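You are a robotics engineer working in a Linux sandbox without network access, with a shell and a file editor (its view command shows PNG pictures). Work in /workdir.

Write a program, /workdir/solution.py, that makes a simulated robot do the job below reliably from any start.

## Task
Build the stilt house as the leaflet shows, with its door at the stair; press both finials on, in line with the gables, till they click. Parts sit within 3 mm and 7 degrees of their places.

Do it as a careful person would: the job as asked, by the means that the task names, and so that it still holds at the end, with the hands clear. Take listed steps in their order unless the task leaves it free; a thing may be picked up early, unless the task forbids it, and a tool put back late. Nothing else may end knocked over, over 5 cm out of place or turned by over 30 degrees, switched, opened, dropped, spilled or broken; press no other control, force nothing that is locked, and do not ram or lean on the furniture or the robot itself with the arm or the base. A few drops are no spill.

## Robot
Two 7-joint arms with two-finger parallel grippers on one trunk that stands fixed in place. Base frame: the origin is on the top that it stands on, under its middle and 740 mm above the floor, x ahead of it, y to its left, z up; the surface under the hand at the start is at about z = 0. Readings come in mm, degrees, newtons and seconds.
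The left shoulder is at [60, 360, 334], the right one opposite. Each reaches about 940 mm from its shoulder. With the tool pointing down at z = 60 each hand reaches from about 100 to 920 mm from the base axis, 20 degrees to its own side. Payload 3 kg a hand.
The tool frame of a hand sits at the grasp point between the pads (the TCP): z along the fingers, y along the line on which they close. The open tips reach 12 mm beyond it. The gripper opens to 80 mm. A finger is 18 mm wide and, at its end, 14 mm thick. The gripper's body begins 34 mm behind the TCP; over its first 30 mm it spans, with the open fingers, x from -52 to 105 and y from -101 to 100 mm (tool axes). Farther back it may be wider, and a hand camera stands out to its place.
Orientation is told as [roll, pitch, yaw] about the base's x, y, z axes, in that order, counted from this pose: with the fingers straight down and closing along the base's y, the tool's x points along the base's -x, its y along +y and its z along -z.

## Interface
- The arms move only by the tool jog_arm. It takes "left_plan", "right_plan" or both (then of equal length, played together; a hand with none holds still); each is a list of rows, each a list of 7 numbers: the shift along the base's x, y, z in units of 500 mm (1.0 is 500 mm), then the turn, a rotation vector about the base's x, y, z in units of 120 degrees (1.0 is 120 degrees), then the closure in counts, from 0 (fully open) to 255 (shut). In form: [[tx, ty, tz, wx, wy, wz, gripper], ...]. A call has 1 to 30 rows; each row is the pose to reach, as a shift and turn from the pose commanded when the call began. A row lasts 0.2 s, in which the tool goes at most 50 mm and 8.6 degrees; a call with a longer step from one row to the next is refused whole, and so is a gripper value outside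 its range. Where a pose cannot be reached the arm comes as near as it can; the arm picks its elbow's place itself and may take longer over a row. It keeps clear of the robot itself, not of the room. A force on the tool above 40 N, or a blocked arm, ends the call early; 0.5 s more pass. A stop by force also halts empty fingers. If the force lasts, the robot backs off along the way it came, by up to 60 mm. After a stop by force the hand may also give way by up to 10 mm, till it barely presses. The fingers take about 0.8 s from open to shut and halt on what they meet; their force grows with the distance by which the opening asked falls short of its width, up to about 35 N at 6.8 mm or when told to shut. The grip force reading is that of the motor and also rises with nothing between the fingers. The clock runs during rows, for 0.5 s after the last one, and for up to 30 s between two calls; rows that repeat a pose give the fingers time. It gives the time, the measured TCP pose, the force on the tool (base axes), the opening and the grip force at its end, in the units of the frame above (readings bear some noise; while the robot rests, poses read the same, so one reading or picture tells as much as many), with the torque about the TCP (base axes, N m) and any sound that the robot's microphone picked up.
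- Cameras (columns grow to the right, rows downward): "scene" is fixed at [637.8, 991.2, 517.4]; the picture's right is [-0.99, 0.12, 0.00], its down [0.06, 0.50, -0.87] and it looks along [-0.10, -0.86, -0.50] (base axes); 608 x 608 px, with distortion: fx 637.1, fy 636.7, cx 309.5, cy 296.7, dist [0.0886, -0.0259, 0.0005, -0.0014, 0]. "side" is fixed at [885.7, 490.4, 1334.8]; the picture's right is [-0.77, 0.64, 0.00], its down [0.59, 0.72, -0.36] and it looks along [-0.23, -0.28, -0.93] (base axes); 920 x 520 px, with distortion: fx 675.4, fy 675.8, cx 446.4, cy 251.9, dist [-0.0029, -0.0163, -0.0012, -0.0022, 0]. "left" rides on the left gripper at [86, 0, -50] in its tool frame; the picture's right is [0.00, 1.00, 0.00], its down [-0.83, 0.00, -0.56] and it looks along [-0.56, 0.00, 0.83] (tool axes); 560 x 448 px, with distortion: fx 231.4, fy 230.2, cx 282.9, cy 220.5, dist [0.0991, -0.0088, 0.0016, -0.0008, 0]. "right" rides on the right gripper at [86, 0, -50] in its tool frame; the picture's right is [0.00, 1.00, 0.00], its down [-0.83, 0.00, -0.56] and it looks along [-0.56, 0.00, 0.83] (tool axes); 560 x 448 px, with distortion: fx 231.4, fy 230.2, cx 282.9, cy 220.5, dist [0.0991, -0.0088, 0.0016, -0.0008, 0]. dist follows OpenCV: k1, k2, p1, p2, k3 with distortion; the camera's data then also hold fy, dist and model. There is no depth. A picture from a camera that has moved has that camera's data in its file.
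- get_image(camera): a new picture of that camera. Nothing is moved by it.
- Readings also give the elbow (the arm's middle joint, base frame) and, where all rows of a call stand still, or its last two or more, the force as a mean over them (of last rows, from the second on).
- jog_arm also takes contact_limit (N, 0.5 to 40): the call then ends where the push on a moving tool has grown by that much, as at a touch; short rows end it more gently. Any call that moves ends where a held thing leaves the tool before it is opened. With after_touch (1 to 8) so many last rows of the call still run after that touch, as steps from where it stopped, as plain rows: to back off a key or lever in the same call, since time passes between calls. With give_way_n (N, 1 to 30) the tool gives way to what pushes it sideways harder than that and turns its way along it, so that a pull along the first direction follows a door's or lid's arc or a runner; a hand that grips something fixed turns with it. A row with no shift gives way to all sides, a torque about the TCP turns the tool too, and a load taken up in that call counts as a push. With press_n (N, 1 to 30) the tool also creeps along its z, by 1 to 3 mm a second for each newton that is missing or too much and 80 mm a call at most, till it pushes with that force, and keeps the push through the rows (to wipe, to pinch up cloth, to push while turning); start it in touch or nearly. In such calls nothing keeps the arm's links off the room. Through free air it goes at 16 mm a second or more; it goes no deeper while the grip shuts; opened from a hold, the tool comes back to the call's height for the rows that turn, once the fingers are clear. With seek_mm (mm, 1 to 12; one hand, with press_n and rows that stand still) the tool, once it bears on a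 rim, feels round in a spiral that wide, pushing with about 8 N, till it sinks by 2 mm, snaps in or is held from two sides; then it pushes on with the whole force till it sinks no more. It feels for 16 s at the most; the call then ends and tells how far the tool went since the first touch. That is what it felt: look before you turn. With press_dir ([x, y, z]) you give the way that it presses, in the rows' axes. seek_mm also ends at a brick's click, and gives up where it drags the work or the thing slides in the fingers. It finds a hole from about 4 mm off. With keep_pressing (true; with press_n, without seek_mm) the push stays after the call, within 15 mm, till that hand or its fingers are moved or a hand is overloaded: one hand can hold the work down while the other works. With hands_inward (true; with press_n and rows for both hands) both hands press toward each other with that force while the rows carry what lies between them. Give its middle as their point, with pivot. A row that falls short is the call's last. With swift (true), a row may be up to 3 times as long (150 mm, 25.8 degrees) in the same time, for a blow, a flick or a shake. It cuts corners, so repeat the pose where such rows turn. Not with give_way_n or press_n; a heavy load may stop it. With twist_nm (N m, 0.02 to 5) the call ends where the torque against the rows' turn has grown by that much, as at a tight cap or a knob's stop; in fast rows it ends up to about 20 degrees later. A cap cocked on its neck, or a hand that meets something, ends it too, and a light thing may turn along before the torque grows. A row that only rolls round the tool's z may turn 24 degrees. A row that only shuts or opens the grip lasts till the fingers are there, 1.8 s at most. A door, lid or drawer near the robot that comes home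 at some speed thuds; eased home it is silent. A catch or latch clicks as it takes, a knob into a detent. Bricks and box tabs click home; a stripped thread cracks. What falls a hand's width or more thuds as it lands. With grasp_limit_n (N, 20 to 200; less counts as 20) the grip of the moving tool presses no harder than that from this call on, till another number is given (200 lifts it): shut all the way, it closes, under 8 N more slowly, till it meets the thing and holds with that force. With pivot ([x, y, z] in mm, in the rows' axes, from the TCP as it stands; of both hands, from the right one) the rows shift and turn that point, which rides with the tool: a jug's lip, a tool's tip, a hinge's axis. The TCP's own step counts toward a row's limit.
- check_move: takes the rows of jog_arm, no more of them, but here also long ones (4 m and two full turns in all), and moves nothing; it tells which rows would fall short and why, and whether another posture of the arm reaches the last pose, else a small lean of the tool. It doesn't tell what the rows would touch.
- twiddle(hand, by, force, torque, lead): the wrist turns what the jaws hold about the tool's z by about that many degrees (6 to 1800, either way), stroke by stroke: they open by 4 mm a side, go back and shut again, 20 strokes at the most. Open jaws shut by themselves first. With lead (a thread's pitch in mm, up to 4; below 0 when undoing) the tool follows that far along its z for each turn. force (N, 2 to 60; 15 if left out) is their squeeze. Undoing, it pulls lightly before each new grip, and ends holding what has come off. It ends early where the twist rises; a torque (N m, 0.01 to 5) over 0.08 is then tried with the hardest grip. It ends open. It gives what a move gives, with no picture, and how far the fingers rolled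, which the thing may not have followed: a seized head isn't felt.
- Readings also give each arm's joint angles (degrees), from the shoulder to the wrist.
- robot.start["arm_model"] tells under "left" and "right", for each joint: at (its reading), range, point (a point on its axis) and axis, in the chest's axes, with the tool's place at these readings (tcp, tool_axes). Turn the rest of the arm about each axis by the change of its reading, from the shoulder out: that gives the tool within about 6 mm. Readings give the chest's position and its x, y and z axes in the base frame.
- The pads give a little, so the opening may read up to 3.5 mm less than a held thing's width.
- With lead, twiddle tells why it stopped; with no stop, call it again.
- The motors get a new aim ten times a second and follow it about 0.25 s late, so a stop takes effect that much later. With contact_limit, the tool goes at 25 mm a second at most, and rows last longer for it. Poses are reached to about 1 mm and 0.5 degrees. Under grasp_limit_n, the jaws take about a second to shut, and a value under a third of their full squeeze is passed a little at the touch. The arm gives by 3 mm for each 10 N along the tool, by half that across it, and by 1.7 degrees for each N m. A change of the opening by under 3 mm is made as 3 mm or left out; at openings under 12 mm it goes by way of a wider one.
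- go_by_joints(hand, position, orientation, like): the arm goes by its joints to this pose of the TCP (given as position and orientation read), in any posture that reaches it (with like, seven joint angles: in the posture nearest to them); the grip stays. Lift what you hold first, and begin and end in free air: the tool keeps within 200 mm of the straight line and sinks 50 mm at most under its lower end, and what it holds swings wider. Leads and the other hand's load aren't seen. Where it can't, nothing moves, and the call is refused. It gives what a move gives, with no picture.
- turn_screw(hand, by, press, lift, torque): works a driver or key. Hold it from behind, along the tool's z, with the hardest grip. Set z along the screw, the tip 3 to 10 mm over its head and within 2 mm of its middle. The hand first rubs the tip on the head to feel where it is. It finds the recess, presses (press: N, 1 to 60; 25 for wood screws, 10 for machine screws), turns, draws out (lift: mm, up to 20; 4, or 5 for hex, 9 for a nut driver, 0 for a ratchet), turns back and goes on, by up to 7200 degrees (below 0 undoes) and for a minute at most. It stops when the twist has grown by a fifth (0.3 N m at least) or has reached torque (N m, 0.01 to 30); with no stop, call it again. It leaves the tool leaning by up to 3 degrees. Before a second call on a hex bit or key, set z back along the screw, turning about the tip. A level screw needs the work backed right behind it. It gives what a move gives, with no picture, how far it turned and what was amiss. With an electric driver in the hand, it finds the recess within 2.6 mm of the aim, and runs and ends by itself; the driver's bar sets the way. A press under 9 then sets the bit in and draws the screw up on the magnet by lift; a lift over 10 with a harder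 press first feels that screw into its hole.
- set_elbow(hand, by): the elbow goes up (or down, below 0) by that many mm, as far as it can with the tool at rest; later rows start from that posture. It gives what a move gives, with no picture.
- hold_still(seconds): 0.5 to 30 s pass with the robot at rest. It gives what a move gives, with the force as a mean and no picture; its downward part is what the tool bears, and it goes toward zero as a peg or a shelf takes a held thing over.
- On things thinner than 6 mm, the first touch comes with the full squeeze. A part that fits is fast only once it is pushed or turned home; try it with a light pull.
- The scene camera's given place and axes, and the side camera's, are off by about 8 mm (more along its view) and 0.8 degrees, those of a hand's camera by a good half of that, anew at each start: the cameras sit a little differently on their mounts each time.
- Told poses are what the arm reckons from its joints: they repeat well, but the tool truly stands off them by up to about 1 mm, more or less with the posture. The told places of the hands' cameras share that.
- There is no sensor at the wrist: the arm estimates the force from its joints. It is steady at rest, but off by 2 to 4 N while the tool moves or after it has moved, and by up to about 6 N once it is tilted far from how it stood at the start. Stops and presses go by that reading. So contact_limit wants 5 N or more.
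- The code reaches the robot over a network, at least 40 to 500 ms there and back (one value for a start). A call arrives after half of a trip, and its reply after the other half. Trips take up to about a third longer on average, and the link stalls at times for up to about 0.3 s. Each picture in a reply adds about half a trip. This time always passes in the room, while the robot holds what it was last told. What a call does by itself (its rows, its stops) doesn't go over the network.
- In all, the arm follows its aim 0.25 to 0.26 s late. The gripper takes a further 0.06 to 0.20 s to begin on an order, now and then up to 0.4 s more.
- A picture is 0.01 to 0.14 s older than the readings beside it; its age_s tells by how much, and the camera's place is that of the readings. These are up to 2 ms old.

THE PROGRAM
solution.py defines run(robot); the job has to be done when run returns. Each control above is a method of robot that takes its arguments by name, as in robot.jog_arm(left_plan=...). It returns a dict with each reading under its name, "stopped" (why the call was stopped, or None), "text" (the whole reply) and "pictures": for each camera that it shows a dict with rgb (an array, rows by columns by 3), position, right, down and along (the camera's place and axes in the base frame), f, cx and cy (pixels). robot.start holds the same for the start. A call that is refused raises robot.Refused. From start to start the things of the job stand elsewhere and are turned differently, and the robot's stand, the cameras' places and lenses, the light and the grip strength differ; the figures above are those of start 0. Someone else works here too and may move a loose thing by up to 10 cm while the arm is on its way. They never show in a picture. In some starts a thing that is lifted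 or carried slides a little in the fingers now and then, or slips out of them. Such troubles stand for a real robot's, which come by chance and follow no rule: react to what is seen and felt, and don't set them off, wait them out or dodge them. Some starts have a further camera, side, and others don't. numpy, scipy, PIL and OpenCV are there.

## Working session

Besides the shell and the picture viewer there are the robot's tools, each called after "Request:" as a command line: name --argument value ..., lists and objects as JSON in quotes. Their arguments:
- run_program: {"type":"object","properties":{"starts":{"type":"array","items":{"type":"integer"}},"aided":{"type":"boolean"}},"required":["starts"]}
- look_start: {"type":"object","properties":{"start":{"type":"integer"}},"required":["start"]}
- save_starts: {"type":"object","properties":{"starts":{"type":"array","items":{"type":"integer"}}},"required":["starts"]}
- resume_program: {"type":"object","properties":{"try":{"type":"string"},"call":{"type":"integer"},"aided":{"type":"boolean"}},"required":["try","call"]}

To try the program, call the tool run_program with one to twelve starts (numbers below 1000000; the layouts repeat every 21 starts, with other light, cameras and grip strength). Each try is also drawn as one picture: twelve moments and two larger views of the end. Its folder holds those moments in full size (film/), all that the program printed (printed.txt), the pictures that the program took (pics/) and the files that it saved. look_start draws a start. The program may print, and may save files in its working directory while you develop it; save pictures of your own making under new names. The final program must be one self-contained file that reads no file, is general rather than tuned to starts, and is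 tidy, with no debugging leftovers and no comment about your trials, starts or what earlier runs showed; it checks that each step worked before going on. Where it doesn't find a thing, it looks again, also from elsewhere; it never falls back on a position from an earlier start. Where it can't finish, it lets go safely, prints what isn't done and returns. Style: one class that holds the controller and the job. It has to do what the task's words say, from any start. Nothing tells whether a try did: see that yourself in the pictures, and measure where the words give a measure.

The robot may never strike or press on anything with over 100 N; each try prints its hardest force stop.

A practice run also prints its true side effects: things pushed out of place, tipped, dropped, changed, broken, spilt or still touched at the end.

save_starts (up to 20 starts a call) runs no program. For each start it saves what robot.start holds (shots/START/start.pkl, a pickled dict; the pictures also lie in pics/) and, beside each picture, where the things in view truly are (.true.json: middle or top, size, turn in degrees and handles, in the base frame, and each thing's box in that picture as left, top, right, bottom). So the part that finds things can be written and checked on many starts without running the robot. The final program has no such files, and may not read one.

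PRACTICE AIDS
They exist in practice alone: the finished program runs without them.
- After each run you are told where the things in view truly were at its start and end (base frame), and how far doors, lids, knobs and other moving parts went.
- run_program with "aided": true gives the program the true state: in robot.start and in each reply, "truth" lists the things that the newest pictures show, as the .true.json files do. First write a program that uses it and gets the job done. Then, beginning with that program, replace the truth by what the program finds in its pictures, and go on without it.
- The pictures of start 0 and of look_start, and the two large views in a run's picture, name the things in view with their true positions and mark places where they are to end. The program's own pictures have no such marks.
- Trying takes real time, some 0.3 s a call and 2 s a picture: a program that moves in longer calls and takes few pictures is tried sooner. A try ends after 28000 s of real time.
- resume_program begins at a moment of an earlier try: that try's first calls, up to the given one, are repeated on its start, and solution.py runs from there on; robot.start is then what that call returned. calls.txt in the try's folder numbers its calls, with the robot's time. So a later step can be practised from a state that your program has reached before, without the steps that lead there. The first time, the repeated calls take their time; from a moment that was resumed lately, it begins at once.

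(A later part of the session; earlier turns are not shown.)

```bash
cd /workdir; cat src/p90_stock.py src/p92_job.py
```

```text
    # ------------------------------------------------------------------ taking stock

    def look_from(self, arm, target, distance, heading, dip):
        """A view of a point from there, or None if the hand does not get there."""
        stance = self.stance(arm, self.view_pose(target, distance, heading, dip))
        roomy = stance and self.gap_to_things(stance, self.standing()) > 24
        return self.look(arm) if roomy and self.try_travel(arm, stance) else None

    def look_over(self, hand):
        """Views from high up of a hand's side of the table."""
        views = [self.look_from(self.arms[hand], *outlook) for outlook in self.OUTLOOKS[hand]]
        return [view for view in views if view]

    def look_about(self, place, distance, dip, count):
        """Views of a place from some sides, by the nearer hand as far as it gets there."""
        views, taken = [], []
        for arm in sorted(self.arms.values(), key=lambda each: norm(each.points[0] - place)):
            if len(views) < count and not arm.load:
                self.keep_away(self.other(arm), place)
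                side = np.sign(arm.points[0, 1])
                for heading in -side * np.array([0, 80, 160, -70, 120, 40, -35, 200]):
                    if len(views) < count and all(abs((heading - each + 180) % 360 - 180) > 35 for each in taken):
                        if view := self.look_from(arm, place, distance, heading, dip):
                            views.append(view)
                            taken.append(heading)
        return views

    def keep_away(self, arm, place):
        """Parks an arm that stands near a place."""
        balls = self.arm_balls(arm)
        if (norm(balls[:, :2] - place[:2], axis=1) - balls[:, 3]).min() < 170:
            self.park(arm)

    def first_rests(self, kind):
        """How a part is laid out for the job."""
        heights = {"stilt": 6, "gable": 16, "window wall": 16, "door wall": 16, "finial": 8}
        return self.pose([(0, 0, heights.get(kind, 0))], (0, 90 * (kind == "finial"), 0))

    def fallen_rests(self, shape, count=2000):
        """Many ways in which a part may lie: on any side or aslant, on the table or on things."""
        hull = ConvexHull(shape.corners)
        slants = self.random.normal(size=(count, 3)) * self.random.choice((1e-3, 0.15, 0.6), (count, 1))
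        downs = self.unit(hull.equations[self.some_faces(hull, count), :3] + slants)
        poses = self.pose(turn=self.unit(np.cross(downs, (0, 0, -1))) * np.degrees(np.arccos(-downs[:, 2:])))
        poses[:, 2, 3] = (self.random.choice((0, 0, 0, 0, 8, 17, 17, 17, 45, 74), count)
                          - (poses[:, 2, :3] @ shape.corners.T).min(axis=1))
        return poses

    def discover(self, kind, views):
        """Finds a thing as it is laid out; if the views do not show it, it is sought in more."""
        for more in (None, "left", "right"):
            views = views + (self.look_over(more) if more else [])
            thing, merit = self.find(kind, views, self.first_rests(kind))
            if merit > (0.1 if kind == "board" else 0.25):
                self.things.append(thing)
                return thing
        raise RuntimeError(f"no {kind} is seen")

    def add_rack(self, kind):
        """Puts a rack under the row of parts that stand in it."""
        places = np.array([thing.pose[:2, 3] for thing in self.things if thing.kind in self.RACKS[kind]])
        x, y = np.linalg.svd(places - places.mean(axis=0))[2][0]
        pose = self.pose((*places.mean(axis=0), 0), (0, 0, np.degrees(np.arctan2(y, x))))
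        self.things.append(self.make_thing(kind, pose))

    def calibrate(self, views, things, reaches):
        """Finds how both cameras sit on their mounts from things that many views share."""
        for view in views:
            view.play = 0.3
        groups = [([thing], self.on_level(4, 4)) for thing in things]
        self.fit(views, groups, reaches, eyes=list(self.arms.values()))

    def calibrate_roughly(self, views):
        """Turns each view so that it shows the board in its place, and calibrates from that."""
        pose, aligned = self.board.pose, []
        for view in views:
            merit = self.search_about(self.board, [view], pose, self.spread(10, (0, 0, 2)),
                                      self.spread(5, 1))
            if merit > 0.45:
                camera = self.camera(view)
                view.offset = inv(camera) @ pose @ inv(self.board.pose) @ camera
                aligned.append(view)
            self.board.pose = pose
        self.calibrate(aligned, [self.board], (2, 3, 2, 2))

    def tell_walls_apart(self, views):
        """Swaps the two walls if the views suit that better."""
        walls = [thing for thing in self.things if thing.kind in ("window wall", "door wall")]
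        merits = []
        for _ in range(2):
            walls[0].pose, walls[1].pose = walls[1].pose, walls[0].pose
            merits.append(sum(self.merit(wall, views) for wall in walls))
        if merits[0] > merits[1]:
            walls[0].pose, walls[1].pose = walls[1].pose, walls[0].pose

    def take_stock(self):
        """Finds the board, the leaflet and all parts, and calibrates both cameras on them."""
        sides = {hand: self.look_over(hand) for hand in ("right", "left")}
        views = sides["right"] + sides["left"]
        self.board = self.discover("board", views)
        self.calibrate_roughly(views)
        self.discover("leaflet", views)
        for rack, kinds in self.RACKS.items():
            for kind in kinds:
                self.discover(kind, sides["right"])
            self.add_rack(rack)
        self.tell_walls_apart(sides["right"])
        for kind in ("roof", "floor", "jar", "finial", "finial", "stair"):
            self.discover(kind, sides["left"])
        for arm in self.arms.values():
            side = np.sign(arm.points[0, 1])
            near = (self.look_from(arm, self.middle(self.board), 240, -side * heading, dip)
                    for heading, dip in ((160, 75), (80, 55), (0, 70)))
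            views += [view for view in near if view]
            self.park(arm)
        parts = [thing for thing in self.things if thing.kind != "leaflet"]
        self.calibrate(views, parts, (4, 3, 2, 1.5, 1.5))
        corners = np.vstack([self.carry(thing.pose, thing.shape.corners)[:, :2] for thing in self.things])
        self.table = corners.min(axis=0), corners.max(axis=0)

    # ------------------------------------------------------------------ finding a part again

    def best_place(self, thing, views, distance):
        """Where the views best show a missing part, with the merit.

        It may be where it was, in a seat close by, shifted on the table, or fallen over.
        """
        near, found = (self.middle(thing), distance), []
        seats = [seat for seat in self.seats if seat.kind == thing.kind and not self.occupant(seat)
                 and norm((self.home(seat) - thing.pose)[:2, 3]) < 12]
        seated = [min(self.goals(seat), key=lambda goal: abs(self.twist(goal, thing.pose))) for seat in seats]
        for pose in [thing.pose] + seated:
            same = self.changed(thing, pose=pose)
            found.append((same, self.search_about(same, views, pose, self.spread(2, 4), self.spread(1.5, 2))))
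        rests = np.array([self.first_rests(thing.kind)[0], thing.pose])
        for level in (True, False):
            if max(merit for _, merit in found) < 0.6:
                found.append(self.find(thing.kind, views, rests, near, level))
            rests = self.fallen_rests(thing.shape)
        return max(found, key=lambda each: each[1])

    def seek(self, thing):
        """Looks for a missing part about its last place, in ever wider rings. Returns the close views."""
        place, views = np.append(self.middle(thing)[:2], max(40, 0.6 * self.middle(thing)[2])), []
        for distance, dip, ring in ((270, 65, 200), (330, 48, 300), (420, 75, 900)):
            views += self.look_about(place, distance, dip, 3)
            found, merit = self.best_place(thing, views, ring) if views else (None, 0)
            if merit > 0.25:
                self.things.append(found)
                close = self.look_about(self.middle(found), 150 + thing.shape.radius, 60, 2)
                self.things.pop()
                found, merit = self.best_place(found, close + views[-3:], 40)
                if merit > 0.4:
                    thing.pose = self.raised(found.pose, max(0, -self.lowest(found)))
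                    return close + views
        raise RuntimeError(f"the {thing.kind} is not found again")

    def check_things(self, things, views):
        """Measures things anew in views that show them; those that are not there go missing.

        Parts that others have been built upon cannot have left their seats.
        """
        for thing in things:
            if thing.seat and not self.has_headroom(thing, thing.pose):
                continue
            if sum(self.visible_edges(view, thing, self.things)[3].sum() for view in views) > 60:
                seen = self.changed(thing)
                self.things = self.without(self.things, [thing])
                merit = self.search_about(seen, views, seen.pose, self.spread(1.5, 2), self.spread(1.5, 2))
                self.things.append(thing)
                shift, turn = self.difference(thing.pose, seen.pose)
                if merit < 0.2 or (merit > 0.4 and (norm(shift) > 3.5 or norm(turn) > 6)):
                    self.miss(thing)

    def landed(self, thing):
        """The pose of a part that has sunk straight down onto what is below it."""
        points = self.carry(thing.pose, thing.shape.cloud.T[::4])
        return self.raised(thing.pose, -max(0, (points[:, 2] - self.levels(points, self.standing(thing))).min()))

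    def miss(self, thing):
        if self.holder(thing):
            self.holder(thing).load = None
            thing.pose = self.landed(thing)
        self.things = self.without(self.things, [thing])
        self.missing.append(thing)
        thing.seat, thing.astray = None, True

    def find_missing(self):
        """Finds all missing parts again, and checks what lies round about them."""
        for arm in self.arms.values():
            if self.missing and not arm.load:
                self.back_off(arm)
        checked = []
        while self.missing:
            thing, start = self.missing[0], self.missing[0].pose
            views = self.seek(thing)
            if thing is self.board:
                for part in self.house()[1:]:
                    part.pose = thing.pose @ inv(start) @ part.pose
            self.things.append(self.missing.pop(0))
            self.measure_house(views)
            self.settle(thing)
            checked.append(thing)
            near = [each for each in self.without(self.standing(), checked + self.missing) if each.kind not in self.FIXTURES
                    and norm(self.middle(each) - self.middle(thing)) < 120 + each.shape.radius]
            self.check_things(near, views)
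            checked += near

    def back_off(self, arm):
        """Takes a low hand straight up, if it is free to go."""
        way = self.leg(arm, [self.raised(arm.tool, max(0, 170 - arm.tool[2, 3]))], self.gap)
        if way:
            self.jog(arm, [stance.tool for stance in way[1:]])

    # ------------------------------------------------------------------ the job

    def make_seats(self):
        """The leaflet's steps: each part, what bears it, its place there, and how deep it goes in."""
        steps = [("stilt", "board", (x, y, 6), 0, 12) for y in (44, 2) for x in (-44, 44)]
        steps += [("floor", "board", (0, 23, 66), 0, 11),
                  ("window wall", "floor", (0, 35.5, 8), 0, 8),
                  ("door wall", "floor", (0, -35.5, 8), 0, 8),
                  ("gable", "floor", (-59.5, 0, 8), 90, 8), ("gable", "floor", (59.5, 0, 8), 90, 8),
                  ("jar", "board", (47, -62, 13), 0, 5), ("stair", "board", (0, -53.5, 13), 0, 5),
                  ("roof", "floor", (0, 0, 40.3), 0, 12),
                  ("finial", "roof", (-57, 0, 82), 0, 8), ("finial", "roof", (57, 0, 82), 0, 8)]
        return [Record(kind=kind, base=self.of_kind(base)[0], entry=entry, clicked=False, mishaps=0,
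                       pose=self.pose(place, (0, 0, yaw))) for kind, base, place, yaw, entry in steps]

    def of_kind(self, kind):
        return [thing for thing in self.things if thing.kind == kind]

    def twins(self, seat):
        """The ways in which a part may go into its seat; a finial first goes on loose, turned anyhow."""
        if seat.kind == "finial":
            return [self.pose((0, 0, 2.5), (0, 0, yaw)) for yaw in range(0, 360, 20)]
        return self.shapes[seat.kind].twins

    def goals(self, seat):
        return [self.home(seat) @ twin for twin in self.twins(seat)]

    def lay_aside(self, thing, plan):
        if not self.holder(thing):
            self.pick(thing, plan)
        self.put_down(plan)

    def pass_on(self, thing, plan):
        """Hands a part over; one that lies is only picked up, and measured for a new plan."""
        if self.holder(thing):
            self.hand_over(plan)
        else:
            self.pick(thing, plan.first)
            self.measure_load(plan.first.arm, [self.look(plan.first.arm)])

    def plan_regrip(self, thing, goals):
        """A move that lays a part down so that one hand can then bring it to a goal, or None."""
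        known = {}
        return self.plan_aside(thing, self.first_rests(thing.kind)[0],
                               lambda: self.plan_move(thing, goals, None, self.FAIR_COST, known))

    def clear_neighbour(self, thing, goals):
        """Lays aside a loose part that hinders another one, where it lies or at its goal."""
        places = np.array([self.middle(thing), goals[0][:3, 3]])
        loose = sorted(filter(self.is_loose, self.standing(thing)),
                       key=lambda each: cdist(self.carry(each.pose, each.shape.corners), places).min())
        stuck = not self.plan_move(thing, [thing.pose])
        for count in range(1, 6 if stuck else 3):
            with self.supposing(loose[:count], self.pose((0, 0, -1000))):
                helps = (self.plan_move(thing, [thing.pose]) if stuck else
                         self.plan_move(thing, goals, dearest=self.FAIR_COST) or self.plan_regrip(thing, goals))
            for other in loose[count - 1::-1] if helps else []:
                start = other.pose
                if plan := self.plan_aside(other, start, lambda: norm((other.pose - start)[:, 3]) > 70):
                    self.lay_aside(other, plan)
                    return True
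        return False

    def set_down(self, arm):
        """Frees a hand. Its part is laid down as it was laid out if that can be done, or else as it hangs."""
        thing = arm.load
        if plan := self.plan_aside(thing, self.first_rests(thing.kind)[0]):
            self.put_down(plan)
            return
        for height in (0, 10, 25):
            if plan := self.plan_aside(thing, self.TOOL_DOWN @ arm.grasp, height=height):
                self.put_down(plan)
                self.lose(thing, "had to be laid down as it hung")
        raise RuntimeError(f"there is no room for the {thing.kind}")

    def empty_hands(self):
        for arm in self.arms.values():
            if arm.load:
                self.set_down(arm)

    def make_way(self, thing, goals):
        """Does one thing toward bringing a part to a goal, if one hand cannot do that at once."""
        holder = self.holder(thing)
        if (holder or thing.astray) and (plan := self.plan_pass(thing, goals)):
            self.pass_on(thing, plan)
        elif plan := self.plan_regrip(thing, goals):
            self.lay_aside(thing, plan)
        elif holder:
            self.set_down(holder)
        elif thing.astray and (plan := self.plan_aside(thing, thing.pose)):
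            self.lay_aside(thing, plan)
        elif thing.astray and (plan := self.plan_drag(thing)):
            self.drag(thing, plan)
        elif not self.clear_neighbour(thing, goals):
            if not (plan := self.plan_pass(thing, goals)):
                return False
            self.pass_on(thing, plan)
        return True

    def candidates(self, seat):
        """The parts for a seat: one that is held, at first one that lies on the board, or else all."""
        things = [thing for thing in self.of_kind(seat.kind) if not thing.seat]
        things.sort(key=lambda thing: (thing.astray, -thing.pose[0, 3]))
        on_board = [thing for thing in things if thing.astray and seat.mishaps < 4
                    and abs(self.carry(inv(self.board.pose), self.middle(thing))[:2]).max() < 110]
        return [thing for thing in things if self.holder(thing)] or on_board or things

    def choose(self, seat):
        """A part for a seat and a plan for it, after making way for it if need be."""
        dearest = self.FAIR_COST
        for rounds_left in range(10, -1, -1):
            things, goals = self.candidates(seat), self.goals(seat)
            for thing in things:
                if plan := self.plan_move(thing, goals, dearest=dearest):
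                    return thing, plan
            if dearest == np.inf:
                break
            if rounds_left < 2 or not any(self.make_way(thing, goals) for thing in things):
                dearest = np.inf
        seat.mishaps += 3
        self.empty_hands()
        self.lose(things[0], "cannot be gripped")

    def fill(self, seat):
        thing, plan = self.choose(seat)
        twin = self.twins(seat)[plan.index]
        if not self.holder(thing):
            self.post_watcher(thing, plan.place, seat.entry + 7, plan.pick)
            self.pick(thing, plan)
        seat.clicked = False
        self.insert(plan.arm, seat, twin)
        self.check_seat(plan.arm, thing)

    def occupant(self, seat):
        return next((thing for thing in self.things if thing.seat is seat), None)

    def open_seats(self):
        return [seat for seat in self.seats
                if not self.occupant(seat) or (seat.kind == "finial" and not seat.clicked)]

    def work_on(self, seat):
        """Does what is next for a seat. After a mishap the job goes on from how things then are."""
        try:
            if seat.mishaps % 3 == 2:
                self.empty_hands()
            if self.occupant(seat):
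                self.press_on(self.occupant(seat), seat)
            else:
                self.fill(seat)
        except (RuntimeError, self.robot.Refused) as mishap:
            seat.mishaps += 1
            if seat.mishaps > 11:
                raise
            print(f"Trying again: {mishap}.")
        self.find_missing()

    def inspect(self):
        """Looks at the finished house from all round."""
        views = self.look_about(self.middle(self.board) + (0, 0, 90), 290, 40, 3)
        self.check_things(self.house(), views)
        self.find_missing()

    def centre_roof(self):
        """Draws the roof back by a finial if it stands off its seat."""
        for seat in self.seats[:-3:-1] * 2:
            if norm(self.roof_slip()) > 1.5:
                self.work_on(seat)

    def build(self):
        self.take_stock()
        self.seats = self.make_seats()
        for _ in range(3):
            while seats := self.open_seats():
                self.work_on(seats[0])
            self.centre_roof()
            self.inspect()
            if not self.open_seats():
                return
        raise RuntimeError("parts keep leaving their seats")

    def clear_hands(self):
        """Sets down what a hand still holds, and takes both hands away."""
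        for _ in range(3):
            with contextlib.suppress(RuntimeError, self.robot.Refused):
                self.empty_hands()
        for arm in self.arms.values():
            with contextlib.suppress(RuntimeError, self.robot.Refused):
                self.back_off(arm)
                self.park(arm)

    def run(self):
        try:
            self.build()
        except (RuntimeError, self.robot.Refused) as trouble:
            left = ", ".join(seat.kind for seat in self.open_seats()) if self.seats else "all parts"
            print(f"Not done, since {trouble}. Not in place: {left or 'nothing that is known of'}.")
        self.clear_hands()


def run(robot):
    StiltHouseBuilder(robot).run()
```

```bash
cd /workdir; cat src/p91_handle.py src/p4_motion.py
```

```text
    # ------------------------------------------------------------------ picking and placing

    def house(self):
        return [self.board] + [thing for thing in self.things if thing.seat]

    @staticmethod
    def home(seat):
        return seat.base.pose @ seat.pose

    def lose(self, thing, reason):
        """Puts a thing down as missing, and ends the present attempt."""
        self.miss(thing)
        raise RuntimeError(f"the {thing.kind} {reason}")

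    def confirm(self, thing, views):
        """Measures a lying part anew."""
        turn = thing.kind != "jar" or abs(thing.pose[2, 2]) < 0.9
        merit = self.search_about(thing, views, thing.pose, self.spread((2, 2, 0), (0, 0, 3 * turn)),
                                  self.on_level(2, 4 * turn))
        if merit < (0.2 if thing.astray else 0.3):
            self.lose(thing, "is not where it was")

    def lift(self, arm, rise):
        """Takes a tool up from a grip, slowly at first."""
        start, slow, out, top = (self.over(arm.tool, height) for height in (0, 15, 30, rise))
        self.jog(arm, self.line(start, slow, 5) + self.line(slow, out, 20) + self.line(out, top, 20))

    def close_on(self, arm, thing, grasp, poses):
        """Leads open fingers through poses onto a part and shuts them. Tells whether they hold it."""
        opening = arm.opening
        self.jog(arm, poses, contact_limit=9)
        if norm((arm.tool - poses[-1])[:, 3]) < 2.5:
            self.set_opening(arm, 0)
            if max(grasp.width - 4.5, 1.5) < arm.opening < grasp.width + 3:
                arm.load, arm.grasp = thing, inv(arm.tool) @ thing.pose
                arm.width = min(grasp.width, arm.opening + 1.5)
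                return True
            self.set_opening(arm, opening)
        return False

    def grip(self, thing, plan):
        """Comes down on a part and takes hold of it."""
        top, out, tool = (self.over(thing.pose @ plan.grasp.tool, height) for height in (plan.pick.rise, 29, 0))
        self.glide(plan.arm, top)
        if not self.close_on(plan.arm, thing, plan.grasp, self.line(top, out, 10) + self.line(out, tool, 10)):
            plan.arm.vain.append(tool)
            self.lift(plan.arm, plan.pick.rise)
            self.lose(thing, "is not felt where it was seen")

    def approach(self, plan):
        self.set_opening(plan.arm, plan.pick.low.opening)
        self.travel(plan.arm, plan.pick.top)

    def pick(self, thing, plan):
        self.approach(plan)
        self.confirm(thing, [self.look(plan.arm)])
        self.grip(thing, plan)
        self.lift(plan.arm, plan.pick.rise)

    def two_views(self, arm):
        """A view of each hand; where they disagree, that of this hand counts."""
        views = [self.look(arm), self.look(self.other(arm))]
        views[0].play, views[1].play = 0.15, 1.0
        return views

    def measure_house(self, views):
        self.fit(views, [(self.house(), self.spread((1.5, 1.5, 0.4), (0.02, 0.02, 0.5)))], (5, 3, 2))

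    def both_views(self, arm):
        """A view of each hand, and the house measured anew as the working hand sees it."""
        views = self.two_views(arm)
        self.measure_house(views)
        if self.merit(self.board, views) < 0.2:
            self.lose(self.board, "is not where it was")
        return views

    def search_load(self, arm, views, slack):
        """Seeks a held part in the plane of the pads, more widely if it has slid. Tells its merit."""
        for shift, turn, count in ((4, 5, 1200), (12, 5, 5000), (16, 20, 6000), (4, 5, 1200)):
            start, slide = arm.load.pose, self.spread((shift, 0.3, shift), (0.5, turn, 0.5), arm.tool)
            merit = self.search_about(arm.load, views, arm.tool, slide, slack, count)
            if merit > 0.6 and self.travelled(arm.load, start) < 2:
                break
        return merit

    def measure_load(self, arm, views, base=None):
        """Measures how a part sits in the fingers, and where the part that is to bear it is.

        Tells whether the part is made out, and how far it has slid.
        """
        load, start = arm.load, arm.load.pose
        slack = self.spread((1.5, 0.5, 1.5), (0.7, 2, 0.7), arm.tool)
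        merit = self.search_load(arm, views, slack)
        plain = merit > self.LEAST_MERIT + 0.1 * (self.travelled(load, start) > 10)
        if not plain:
            load.pose = start
        groups = [([load], slack)]
        if base:
            groups.append(([base], self.spread((0.4, 0.4, 0.3), (0.1, 0.1, 0.3))))
        if base and base is not self.board:
            groups.append((self.without(self.house(), [base]), self.spread(0.2, 0.05)))
        self.fit(views, groups, (3, 2, 1.5, 1.5))
        arm.grasp = inv(arm.tool) @ load.pose
        return plain, self.travelled(load, start)

    def lower(self, arm, goal, entry):
        """Lowers a held part into its place. Tells how far above it the part has stopped."""
        tool = goal @ inv(arm.grasp)
        high = self.raised(tool, entry + 2)
        if self.glide(arm, high, 5, contact_limit=12):
            self.jog(arm, [high] + self.line(high, self.raised(tool, -0.8), 1.5), contact_limit=8)
        return arm.tool[2, 3] - tool[2, 3]

    def rub_in(self, arm, height, radius):
        """Leads a part that bears on a rim round a spiral, so lightly that what is below stays.

        The part stands that high above its place; tells how high it stands afterwards.
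        """
        level, shares = arm.tool[2, 3] - height, np.linspace(0, 1, 19)
        places = radius * (0.4 + 0.6 * shares) * np.exp(4.5j * np.pi * shares)
        spiral = [self.moved(arm.tool, (place.real, place.imag, 0)) for place in places]
        self.jog(arm, spiral + [arm.tool], press_n=2, press_dir=[0, 0, -1])
        self.glide(arm, self.raised(arm.tool, level - 0.8 - arm.tool[2, 3]), 1.5, contact_limit=8)
        return arm.tool[2, 3] - level

    def release(self, arm, access):
        arm.load = None
        self.set_opening(arm, access.low.opening)
        self.lift(arm, access.rise)

    def put_down(self, plan):
        """Sets a held part down on the table."""
        arm, thing = plan.arm, plan.arm.load
        self.travel(arm, plan.place.top)
        self.measure_load(arm, [self.look(arm)])
        access = self.way_in(thing, self.raised(plan.pose, 3))
        self.lower(arm, self.raised(plan.pose, -2), 8)
        self.release(arm, access)
        thing.pose, thing.astray = plan.pose, False

    def drag(self, thing, plan):
        """Draws a part along with a corner of the shut fingers in its window, and then looks for it."""
        arm, shift = plan.arm, (plan.place.low.tool - plan.pick.low.tool)[:3, 3] * (1, 1, 0)
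        self.approach(plan)
        self.confirm(thing, [self.look(arm)])
        top, out, tool = (self.over(thing.pose @ plan.grasp.tool, height) for height in (plan.pick.rise, 29, 0))
        self.glide(arm, top)
        self.jog(arm, self.line(top, out, 10) + self.line(out, self.raised(tool, -7), 4), contact_limit=6)
        strokes = int(norm(shift) / 46) + 1
        for _ in range(strokes if norm((arm.tool - tool)[:, 3]) < 8 else 0):
            stroke = [arm.tool] * 4 + self.line(arm.tool, self.moved(arm.tool, shift / strokes), 3)
            if not self.jog(arm, stroke, press_n=5, press_dir=[0, 0, -1]):
                break
        thing.pose = self.moved(thing.pose, (arm.tool - tool)[:3, 3])
        self.lift(arm, plan.place.rise)
        self.lose(thing, "had to be drawn out")

    def hand_over(self, plan):
        """Passes a held part to the other hand."""
        giver, taker, thing = plan.first.arm, plan.second.arm, plan.first.arm.load
        self.park(taker)
        self.set_opening(taker, plan.taking.near.opening)
        self.travel(giver, plan.giving.near)
        if not self.try_travel(taker, plan.taking.away):
            raise RuntimeError("the hands do not get together")
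        self.measure_load(giver, self.two_views(taker))
        if not self.hands_fit(self.present_grasp(giver), plan.second.grasp, 2):
            raise RuntimeError(f"the {thing.kind} has slid too far in the fingers")
        tool = thing.pose @ plan.second.grasp.tool
        self.glide(taker, tool @ self.pose((0, 0, -60)))
        taken = self.close_on(taker, thing, plan.second.grasp, self.line(taker.tool, tool, 10))
        leaver, stances = (giver, plan.giving) if taken else (taker, plan.taking)
        leaver.load = None
        self.set_opening(leaver, stances.near.opening)
        self.glide(leaver, leaver.tool @ inv(stances.near.tool) @ stances.away.tool, 15)
        if not taken:
            raise RuntimeError(f"the other hand does not get hold of the {thing.kind}")
        self.measure_load(taker, self.two_views(taker))

    def bring_over(self, arm, seat, twin):
        """Carries a held part high over its seat, and looks at it from new sides till it is plain."""
        thing, watcher = arm.load, self.other(arm)
        for _ in range(3):
            access = self.way_in(thing, self.home(seat) @ twin)
            self.travel(arm, access.top)
            self.post_watcher(thing, access, seat.entry + 7)
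            plain, slide = self.measure_load(arm, self.both_views(arm), seat.base)
            if plain and slide < 5:
                break
            watcher.vain.append(watcher.tool)

    def hover(self, arm, seat, twin):
        """Holds a part just over its seat and measures both there. Returns the stances for going in.

        A gable comes down a little farther out, so that it passes the ends of the walls.
        """
        access = self.way_in(arm.load, self.home(seat) @ twin)
        outward = (seat.kind == "gable") * self.unit((self.home(seat) - seat.base.pose)[:2, 3])
        for _ in range(3):
            self.glide(arm, self.moved(access.low.tool, (*4 * outward, seat.entry + 7)), 15, contact_limit=12)
            _, slide = self.measure_load(arm, self.both_views(arm), seat.base)
            access = self.way_in(arm.load, self.home(seat) @ twin)
            if slide < 4:
                break
        return access

    def goes_in(self, arm, seat, aim):
        """Lowers a held part toward a seat and rubs it in if need be. Tells whether it is in."""
        height = self.lower(arm, aim, seat.entry)
        for radius in () if seat.kind == "finial" else (2, 3.2):
            if 0.35 * seat.entry <= height < seat.entry + 3:
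                height = self.rub_in(arm, height, radius)
        return height < 0.35 * seat.entry

    def insert(self, arm, seat, twin):
        """Sets a held part into its seat. If it stays out, it is lifted and tried a little aside."""
        thing = arm.load
        self.bring_over(arm, seat, twin)
        top = arm.tool[2, 3]
        try:
            for nudge in self.NUDGES:
                access = self.hover(arm, seat, twin)
                goal = self.home(seat) @ twin
                along_pads = self.unit(np.cross(access.low.tool[:3, 1], (0, 0, 1)))
                if self.goes_in(arm, seat, self.moved(goal, nudge * along_pads)):
                    self.release(arm, access)
                    thing.pose = goal
                    return
            arm.vain.append(arm.tool)
            raise RuntimeError(f"the {thing.kind} does not go in")
        except RuntimeError:
            self.lift(arm, max(30, top - arm.tool[2, 3]))
            raise

    def way_in(self, thing, goal):
        """The stances for setting a held part down at a pose."""
        plan = self.plan_move(thing, [goal])
        if not plan:
            raise RuntimeError(f"the {thing.kind} has slid too far in the fingers")
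        return plan.place

    def check_seat(self, arm, thing):
        """Measures a part that was let go, and notes whether it sits in a seat."""
        anchor, pose = self.board.pose, thing.pose
        views = self.both_views(arm)
        thing.pose = self.board.pose @ inv(anchor) @ pose
        if thing.kind == "finial":
            self.measure_roof(views, thing)
        turn = 0 if thing.kind == "jar" else 3
        self.fit(views, [([thing], self.spread(1.5, (2, 2, turn)))], (4, 3, 2, 1.5, 1.5))
        self.settle(thing)
        if self.merit(thing, views) < self.LEAST_MERIT or not thing.seat:
            self.lose(thing, "is not seen in its seat")

    def measure_roof(self, views, finial):
        """Measures how far the roof, with its finials, has slid along its ridge."""
        roof, = self.of_kind("roof")
        group = [roof] + [each for each in self.of_kind("finial") if each.seat or each is finial]
        self.fit(views, [(group, self.spread((3, 0.2, 0.2), 0.1, roof.pose))], (6, 4, 3, 2, 1.5))

    def roof_slip(self):
        """The shift by which the roof stands off its seat along its ridge."""
        roof, = self.of_kind("roof")
        home = self.home(roof.seat)
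        return home[:3, 0] * (home[:3, 0] @ (roof.pose - home)[:3, 3])

    def sits(self, thing, seat):
        """Whether a part sits in a seat. A loose finial may be turned anyhow, and the roof may slide."""
        seen = inv(self.home(seat)) @ thing.pose @ self.nearest_twin(thing, seat)
        loose, turn = seat.kind == "finial" and not seat.clicked, abs(self.twist(np.eye(4), seen))
        off = (seen[:3, 3] - (0, 0, 2 * loose)) * (0.4 if seat.kind == "roof" else 1, 1, 1)
        return (norm(off) < 2.5 + loose and self.lean(seen) < 6 + 4 * loose
                and (turn < 6 or loose or seat.kind == "jar"))

    def settle(self, thing):
        """Notes the seat that a part sits in. One that bears others takes on the seat's sides."""
        thing.seat = next((seat for seat in self.seats if seat.kind == thing.kind and self.sits(thing, seat)), None)
        if thing.seat and any(seat.base is thing for seat in self.seats):
            thing.pose = thing.pose @ self.nearest_twin(thing, thing.seat)

    def nearest_twin(self, thing, seat):
        """The turn that leaves a part looking the same and brings it most in line with a seat."""
        return min(thing.shape.twins, key=lambda twin: abs(self.twist(self.home(seat), thing.pose @ twin)))

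    def press_on(self, finial, seat):
        """Takes a finial on its peg by its cross, turns it and presses it home.

        The hand also keeps the roof from sliding along its ridge, and draws it back if it has.
        """
        cross = self.pose((0, 0, 25.5), (0, 0, 90)) @ self.TOOL_DOWN
        grasps = [Record(tool=twin @ cross, width=4, cost=0) for twin in finial.shape.twins]
        twin = self.nearest_twin(finial, seat)
        plan = self.plan_move(finial, [self.home(seat) @ twin], grasps)
        if not plan:
            raise RuntimeError("no hand can turn the finial")
        arm = plan.arm
        self.approach(plan)
        self.post_watcher(finial, plan.pick, 0)
        self.check_seat(arm, finial)
        self.grip(finial, plan)
        slip = self.roof_slip()
        tool = self.moved(arm.tool, -slip, (0, 0, self.twist(finial.pose, self.home(seat) @ twin)))
        self.glide(arm, tool, 1)
        for thing in [seat.base] + [each for each in self.of_kind("finial") if each.seat]:
            thing.pose = self.moved(thing.pose, -slip)
        self.clicked = seat.clicked
        for force in (8, 12, 16, 20, 25, 30, 30):
            if not self.clicked:
                self.jog(arm, [self.raised(tool, arm.tool[2, 3] - tool[2, 3])] * 8, press_n=force)
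        seat.clicked = self.clicked
        self.release(arm, plan.place)
        finial.pose = self.home(seat) @ twin
        self.check_seat(arm, finial)
        if not seat.clicked:
            raise RuntimeError("the finial does not click")
    # ------------------------------------------------------------------ moving

    def rows(self, arm, poses):
        """The rows that lead a tool from where it stands through these poses."""
        return [[*(shift / 500).tolist(), *(turn / 120).tolist(), arm.closure]
                for shift, turn in (self.difference(arm.tool, pose) for pose in poses)]

    def line(self, start, end, step=ROW_SHIFT):
        """Poses a row apart on the straight way between two poses."""
        shift, turn = self.difference(start, end)
        count = int(max(norm(shift) / step, norm(turn) / self.ROW_TURN)) + 1
        return [self.moved(start, shift * k / count, turn * k / count) for k in range(1, count + 1)]

    def note_move(self, reply):
        """Takes in the reply to a move. Tells whether the move went to its end."""
        self.note_readings(reply)
        self.clicked |= any(sound in str(reply.get("heard")) for sound in ("snap", "click"))
        for arm in self.arms.values():
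            if arm.load and arm.opening < arm.width - 3.5:
                self.lose(arm.load, "has left the fingers")
        return not reply["stopped"] and "out of reach" not in reply["text"]

    def jog(self, arm, poses, **options):
        """Leads a tool through poses. Tells whether it went to their end without a stop."""
        for first in range(0, len(poses), 20):
            plan = {f"{arm.name}_plan": self.rows(arm, poses[first:first + 20])}
            if not self.note_move(self.robot.jog_arm(**plan, **options)):
                return False
        return True

    def change_posture(self, arm, joints):
        """Brings an arm into another posture, with its tool where it is."""
        turn = Rotation.from_matrix((arm.told @ self.TOOL_DOWN)[:3, :3])
        try:
            return self.note_move(self.robot.go_by_joints(
                hand=arm.name, position=arm.told[:3, 3].tolist(),
                orientation=turn.as_euler("xyz", degrees=True).tolist(), like=joints.tolist()))
        except self.robot.Refused:
            arm.vain.append(arm.tool)
            return False

    def glide(self, arm, goal, step=ROW_SHIFT, **options):
        return self.jog(arm, self.line(arm.tool, goal, step), **options)

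    def set_opening(self, arm, opening):
        arm.closure = int(round(255 * (1 - min(opening, self.FULL_OPENING) / self.FULL_OPENING)))
        self.jog(arm, [arm.tool])

    def arc(self, arm, start, end, twist):
        """Poses a row apart on a way round the shoulder, turning about the vertical by twist."""
        centre = arm.points[0, :2]
        near, far = (complex(*(pose[:2, 3] - centre)) for pose in (start, end))
        sweep = np.angle(far / near)
        _, swing = self.difference(start, self.moved(end, turn=(0, 0, -twist)))
        rise = end[2, 3] - start[2, 3]
        length = norm([abs(far) - abs(near), sweep * max(abs(near), abs(far)), rise])
        count = int(max(length / self.ROW_SHIFT, norm([twist, norm(swing)]) / self.ROW_TURN)) + 1
        poses = []
        for share in np.arange(1, count + 1) / count:
            place = near * np.exp(1j * sweep * share) * (1 + (abs(far / near) - 1) * share) - near
            poses.append(self.moved(self.moved(start, turn=swing * share),
                                    (place.real, place.imag, rise * share), (0, 0, twist * share)))
        return poses

    def view_pose(self, target, distance, heading, dip):
        """The tool pose from which the camera looks at a point along a heading, dipping by dip."""
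        tool = self.spun(heading) @ self.pose(turn=(0, dip - 56, 0)) @ self.TOOL_DOWN
        camera = np.array([86, 0, -50]) + distance * np.array([-0.56, 0, 0.83])
        return self.moved(tool, np.asarray(target) - tool[:3, :3] @ camera)
```

```bash
cd /workdir; cat dev/harness.py; cat dev/logs.py; cat dev/tries.py
```

```text
# ================= dev harness =================
import pickle, time, os, sys, traceback
np.set_printoptions(precision=1, suppress=True, linewidth=200)
_print = print; _log = []
def print(*a, loud=False, **k):
    if not _log: _log.append(open('log.txt', 'w'))
    _print(*a, file=_log[0], flush=True, **k)
    if loud or str(a[0]).startswith(('Trying', 'Not done', 'FAIL', 'END', 'MISHAPS')): _print(*a, **k)
class Rec:
    fuse = None
    def jog_arm(s, **kw):
        """test only: lets a load go after it has been carried some way"""
        key = s.fuse and s.fuse[0] + '_plan'
        if key in kw and kw[key][0][6] == 255 and len(kw) == 1:
            rows = np.array(kw[key]); way = np.cumsum(norm(np.diff(rows[:, :3] * 500, axis=0, prepend=np.zeros((1, 3))), axis=1))
            if way[-1] < s.fuse[1]: s.fuse[1] -= way[-1]
            else:
                k = int(np.argmax(way >= s.fuse[1])); rows = kw[key][:k + 2]; c = max(0, int(255 * (1 - (s.fuse[2] + 14) / 80))); s.fuse = None
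                rows = [r[:6] + [c if i >= k else 255] for i, r in enumerate(rows)]; jog = s.__getattr__('jog_arm')
                jog(**{key: rows + rows[-1:] * 3}); rep = jog(**{key: [[0] * 6 + [255]]})
                print('DROP injected at call', s.n, np.round(rep[key[:-4] + 'position']))
                return dict(rep, stopped='the held thing left the tool')
        return s.__getattr__('jog_arm')(**kw)
    def __init__(s, robot): s.r = robot; s.start = robot.start; s.n = 0; s.f = open('replay.pkl', 'wb'); s.last = None; s.dump('start', {}, robot.start); s.Refused = robot.Refused; s.clock = 0
    def dump(s, name, kw, rep):
        rep = dict(rep); rep['pictures'] = {k: dict(p, rgb=cv2.imencode('.png', p['rgb'])[1]) for k, p in (rep.get('pictures') or {}).items()}
        pickle.dump((name, kw, rep), s.f); s.f.flush()
    def __getattr__(s, name):
        def call(**kw):
            try: rep = getattr(s.r, name)(**kw)
            except s.Refused as e: print(f'   [{s.n}] REFUSED {name} {str(e)[:100]}'); raise
            s.n += 1; s.dump(name, kw, rep); s.last = rep; s.clock = rep.get('clock', s.clock)
            if name != 'get_image':
                extra = [l for l in rep['text'].split('\n') if 'sound' in l or 'heard' in l or 'out of reach' in l]
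                if rep.get('stopped') or extra: print(f'   [{s.n}] {name} stopped={str(rep.get("stopped"))[:150]}', *[e[:150] for e in extra])
            return rep
        return call
B = StiltHouseBuilder
def wrap(name, after=None, before=None):
    if not hasattr(B, name): return
    f = getattr(B, name)
    def g(s, *a, **k):
        c = before(s, *a, **k) if before else None
        r = f(s, *a, **k)
        if after: after(s, r, c, *a, **k)
        return r
    setattr(B, name, g)
def dd(s, a, b): return '%s %s' % s.difference(a, b)
def _merit(s, r, c, *a, **k): s.m = r
wrap('merit', _merit)
exec(open('/workdir/dev/logs.py').read())
def plain(t): return dict(vars(t), shape=None, seat=getattr(t.seat, 'number', t.seat))
def index(s, t): return ([i for i, x in enumerate(s.things) if x is t] + [t and plain(t)])[0]
def state(s, full=False):
    arms = {h: dict(vars(a), view=None, load=index(s, a.load), sightings=a.sightings[:10] if full else []) for h, a in s.arms.items()}
    return dict(things=[plain(t) for t in s.things], missing=[plain(t) for t in s.missing], table=s.table, arms=arms, start={k: v for k, v in s.start0.items() if k != 'pictures'} if full else None)
def checkpoint(s, tag): pickle.dump(state(s, True), open(f'cp_{tag}.pkl', 'wb'))
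def snapshot(s, tag, views, subjects):
    if not isinstance(s.robot, Rec): return
    st = state(s); st['views'] = [dict(vars(v), arm=v.arm.name, image=None, maps=None, tints=None, relief=None) for v in views]; st['subjects'] = [index(s, t) for t in subjects]; st['call'] = s.robot.n
    pickle.dump(('snap', tag, st), s.robot.f)
def _look(s, r, c, *a): r.call = s.robot.n
wrap('look', _look)
def caller():
    f = sys._getframe()
    while f.f_code.co_name in ('caller', '<lambda>', 'g', '<genexpr>', '<listcomp>'): f = f.f_back
    return f.f_code.co_name
wrap('merit', lambda s, r, c, t, views: caller() != 'find' and snapshot(s, caller(), views, [t]))
wrap('fit', before=lambda s, views, groups, *a, **k: caller() != 'find' and snapshot(s, 'pre ' + caller(), views, groups[0][0] if groups else []))
def table_of(s, st):
    if isinstance(st.get('table'), tuple): return st['table']
    E = st['table']; P = np.mgrid[0:900:5, -700:900:5].reshape(2, -1).T; P = P[(P @ E[:, :2].T + E[:, 2]).max(1) < 0]
    P = np.vstack([P] + [s.carry(t.pose, t.shape.corners)[:, :2] for t in s.things if not t.astray]); return P.min(0), np.minimum(P.max(0), (750, 900))
def restore(robot, path):
    now = robot.hold_still(seconds=0.5); sts = [pickle.load(open(f'/workdir/runs/{p}.pkl', 'rb')) for p in path.split()]
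    st = min(sts, key=lambda st: sum(norm(a['told'][:3, 3] - now[h + '_position']) for h, a in st['arms'].items())); live = robot.start; robot.start = st['start']; s = B(robot); s.start0 = st['start']
    for h, a in s.arms.items(): vars(a).update(st['arms'][h])
    s.things = [Record(**dict({'astray': False, **t}, shape=s.shapes[t['kind']])) for t in st['things']]; s.board = s.of_kind('board')[0]; s.table = table_of(s, st); s.missing = [Record(**dict(t, shape=s.shapes[t['kind']])) for t in st.get('missing', [])]
    for a in s.arms.values(): a.load = s.things[a.load] if isinstance(a.load, int) else None
    s.note_readings(now)
    for a in s.arms.values(): s.look(a)
    return s
_seats = B.make_seats
def seats(s):
    L = _seats(s)
    for k, x in enumerate(L): x.number = k
    for t in s.things:
        if isinstance(t.seat, int): t.seat = L[t.seat]
    return L[:globals().get('LIMIT', 99)]
B.make_seats = seats
def run(robot):
    robot = Rec(robot) if 'replaying' not in vars(type(robot)) else robot; t0 = time.time()
    if globals().get('RESUME'):
        s = restore(robot, RESUME); s.take_stock = lambda: None
    else:
        s = B(robot); s.start0 = robot.start
    globals()['S'] = s
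    try: (globals().get('MAIN') or B.run)(s)
    except Exception as e: print('FAIL', e if type(e) is RuntimeError else traceback.format_exc()[-900:])
    checkpoint(s, robot.n)
    print(f'END clock {robot.clock:.0f} cpu {time.process_time():.0f} real {time.time() - t0:.0f} calls {robot.n}')
    print('MISHAPS', [(x.kind, x.mishaps) for x in s.seats if x.mishaps], 'OPEN', [x.kind for x in s.open_seats()])
def _fill(s, seat, *a, **k): checkpoint(s, f'{s.robot.n}'); print(f'== {seat.kind} {seat.number} @call {s.robot.n} t={s.robot.clock:.0f}')
wrap('work_on', before=_fill)
def _find(s, r, c, kind, views, rests, near=None, level=True):
    print(f'{kind[:6]} {r[1]:.2f}', r[0] and s.middle(r[0]).round().astype(int), end='; ') if not near else print(f'   find level={level} {r[1]:.2f}', r[0] and (s.middle(r[0]).round(), r[0].pose[:3, 2].round(2).tolist()))
wrap('find', _find)
wrap('take_stock', lambda s, r, c: print('\neyes', *[dd(s, np.eye(4), a.eye) for a in s.arms.values()]))
wrap('search_about', lambda s, r, *a, **k: setattr(s, 'm', r))
wrap('approach', before=lambda s, r: print(' plan', f'{r.arm.name} c{r.cost:.0f} w{r.grasp.width} lean {s.lean(r.pick.low.tool,(0,0,-1)):.0f}/{s.lean(r.place.low.tool,(0,0,-1)):.0f} open {r.pick.low.opening:.0f}/{r.place.low.opening:.0f}'))
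wrap('confirm', lambda s, r, c, t, *a: print(f' [{s.robot.n}] confirm m{s.m:.2f}', dd(s, c, t.pose)), lambda s, t, *a: t.pose)
def _load(s, r, c, arm, views, base=None):
    m = s.m; s.merit(arm.load, views); print(f' [{s.robot.n}] load m{m:.2f}/{s.m:.2f} s{r[1]:.0f}', dd(s, c[0], arm.grasp), 'base', base and dd(s, c[1], base.pose), 'vis', [int(s.visible_edges(v, arm.load, s.things)[3].sum()) for v in views])
wrap('measure_load', _load, lambda s, arm, views, base=None: (arm.grasp, base and base.pose))
wrap('lower', lambda s, r, c, arm, goal, *a: print(f' lower {r:.1f} F', arm.force, 'off', s.difference(goal, arm.tool @ arm.grasp)[0]))
wrap('rub_in', lambda s, r, c, arm, h, radius: print(f'  rub {radius} {h:.1f} -> {r:.1f}'))
wrap('put_down', lambda s, r, c, plan: print(' put down', plan.pose[:3, 3]))
wrap('check_seat', lambda s, r, c, arm, t: print(f' [{s.robot.n}] seat m{s.m:.2f}', dd(s, t.seat.base.pose @ t.seat.pose @ min(t.shape.twins, key=lambda w: abs(s.twist(t.seat.base.pose @ t.seat.pose @ w, t.pose))), t.pose)))
wrap('jog', lambda s, r, c, arm, poses, **k: k.get('press_n', 0) > 3 and print(f' press {k["press_n"]} F', arm.force, (arm.tool - c)[:3, 3], arm.opening, s.clicked, 'z %.1f' % c[2, 3]), lambda s, arm, *a, **k: arm.tool)
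def _miss(s, t): print(f' [{s.robot.n}] MISS {t.kind} by {sys._getframe(2).f_code.co_name} m{getattr(s, "m", 0):.2f} at', s.middle(t), 'held' if s.holder(t) else '')
wrap('miss', before=_miss)
wrap('find_missing', before=lambda s: s.missing and checkpoint(s, f'{s.robot.n}'))
wrap('best_place', lambda s, r, c, t, views, d: print(f'  [{s.robot.n}] best place {t.kind} m{r[1]:.2f} views {len(views)}', s.middle(r[0]), r[0].pose[:3, 2].round(2).tolist()))
wrap('inspect', before=lambda s: print(f'== inspect @call {s.robot.n} t={s.robot.clock:.0f}'))
wrap('check_things', before=lambda s, things, views: print('  check', *[f'{t.kind[:4]} {s.merit(t, views):.2f}/{sum(s.visible_edges(v, t, s.things)[3].sum() for v in views):.0f}' for t in things]))

def _arm_drop(s, r, c, t, plan):
    if not isinstance(s.robot, Rec): return
    if not hasattr(s, 'dice'): s.dice = np.random.default_rng(int(abs(s.start0['left_position'][0]) * 10) + globals().get('SEED', 0)); s.dropped = []
    s.robot.fuse = None
    if plan.grasp.width != 4 and s.dice.random() < globals().get('DROPS', {}).get(t.kind, 0) and len(s.dropped) < globals().get('MOST', 99) and (t.kind not in s.dropped or globals().get('AGAIN')):
        s.dropped.append(t.kind); s.robot.fuse = [plan.arm.name, s.dice.uniform(30, 300), plan.grasp.width]
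wrap('grip', _arm_drop)
wrap('measure_roof', lambda s, r, c, *a: print('  roof slip', s.of_kind('roof')[0].seat and s.roof_slip()))

wrap('hand_over', before=lambda s, p: print(f' [{s.robot.n}] hand over {p.first.arm.name} w{p.first.grasp.width:.0f} > w{p.second.grasp.width:.0f}'))
wrap('drag', before=lambda s, t, p: print('  hook z', p.pick.low.tool[2, 3]) or print(f' [{s.robot.n}] drag {t.kind} from', s.middle(t), 'by', (p.place.low.tool - p.pick.low.tool)[:3, 3]))
def go_on(s):
    s.things += s.missing; s.missing = []; s.seats = s.make_seats(); s.make_seats = lambda: s.seats
    for _ in range(globals().get('STEPS', 1)):
        seat = s.open_seats()[0]
        while any(x is seat for x in s.open_seats()): s.work_on(s.open_seats()[0])
"""tries.py runs..: tries per insertion"""
import sys,glob,re,collections
D=collections.defaultdict(list)
for r in sys.argv[1:]:
  for f in sorted(glob.glob(f'/workdir/runs/{r}_*/log.txt')):
    kind=None; L=[]; lean=''
    for l in open(f):
        if l.startswith('=='): kind=re.match(r'== (\D+)',l)[1].strip(); L=[]
        if l.startswith(' plan'): lean=l.split('lean ')[1].split()[0].split('/')[1]
        if l.startswith(' lower'): L.append(float(l.split()[1]))
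        if l.startswith(' put down'): L=[]
        if (' seat m' in l or 'does not go in' in l) and L: D[kind].append((len(L),f.split('/')[-2][-3:].strip('t'),lean)); L=[]
for k,v in D.items(): print(k,dict(sorted(collections.Counter(x[0] for x in v).items())),[f'{x[1]}:{x[0]}@{x[2]}' for x in v if x[0]>2])
```

```bash
cd /workdir; dev/build.sh dev ""
```

```text
(no output)
```

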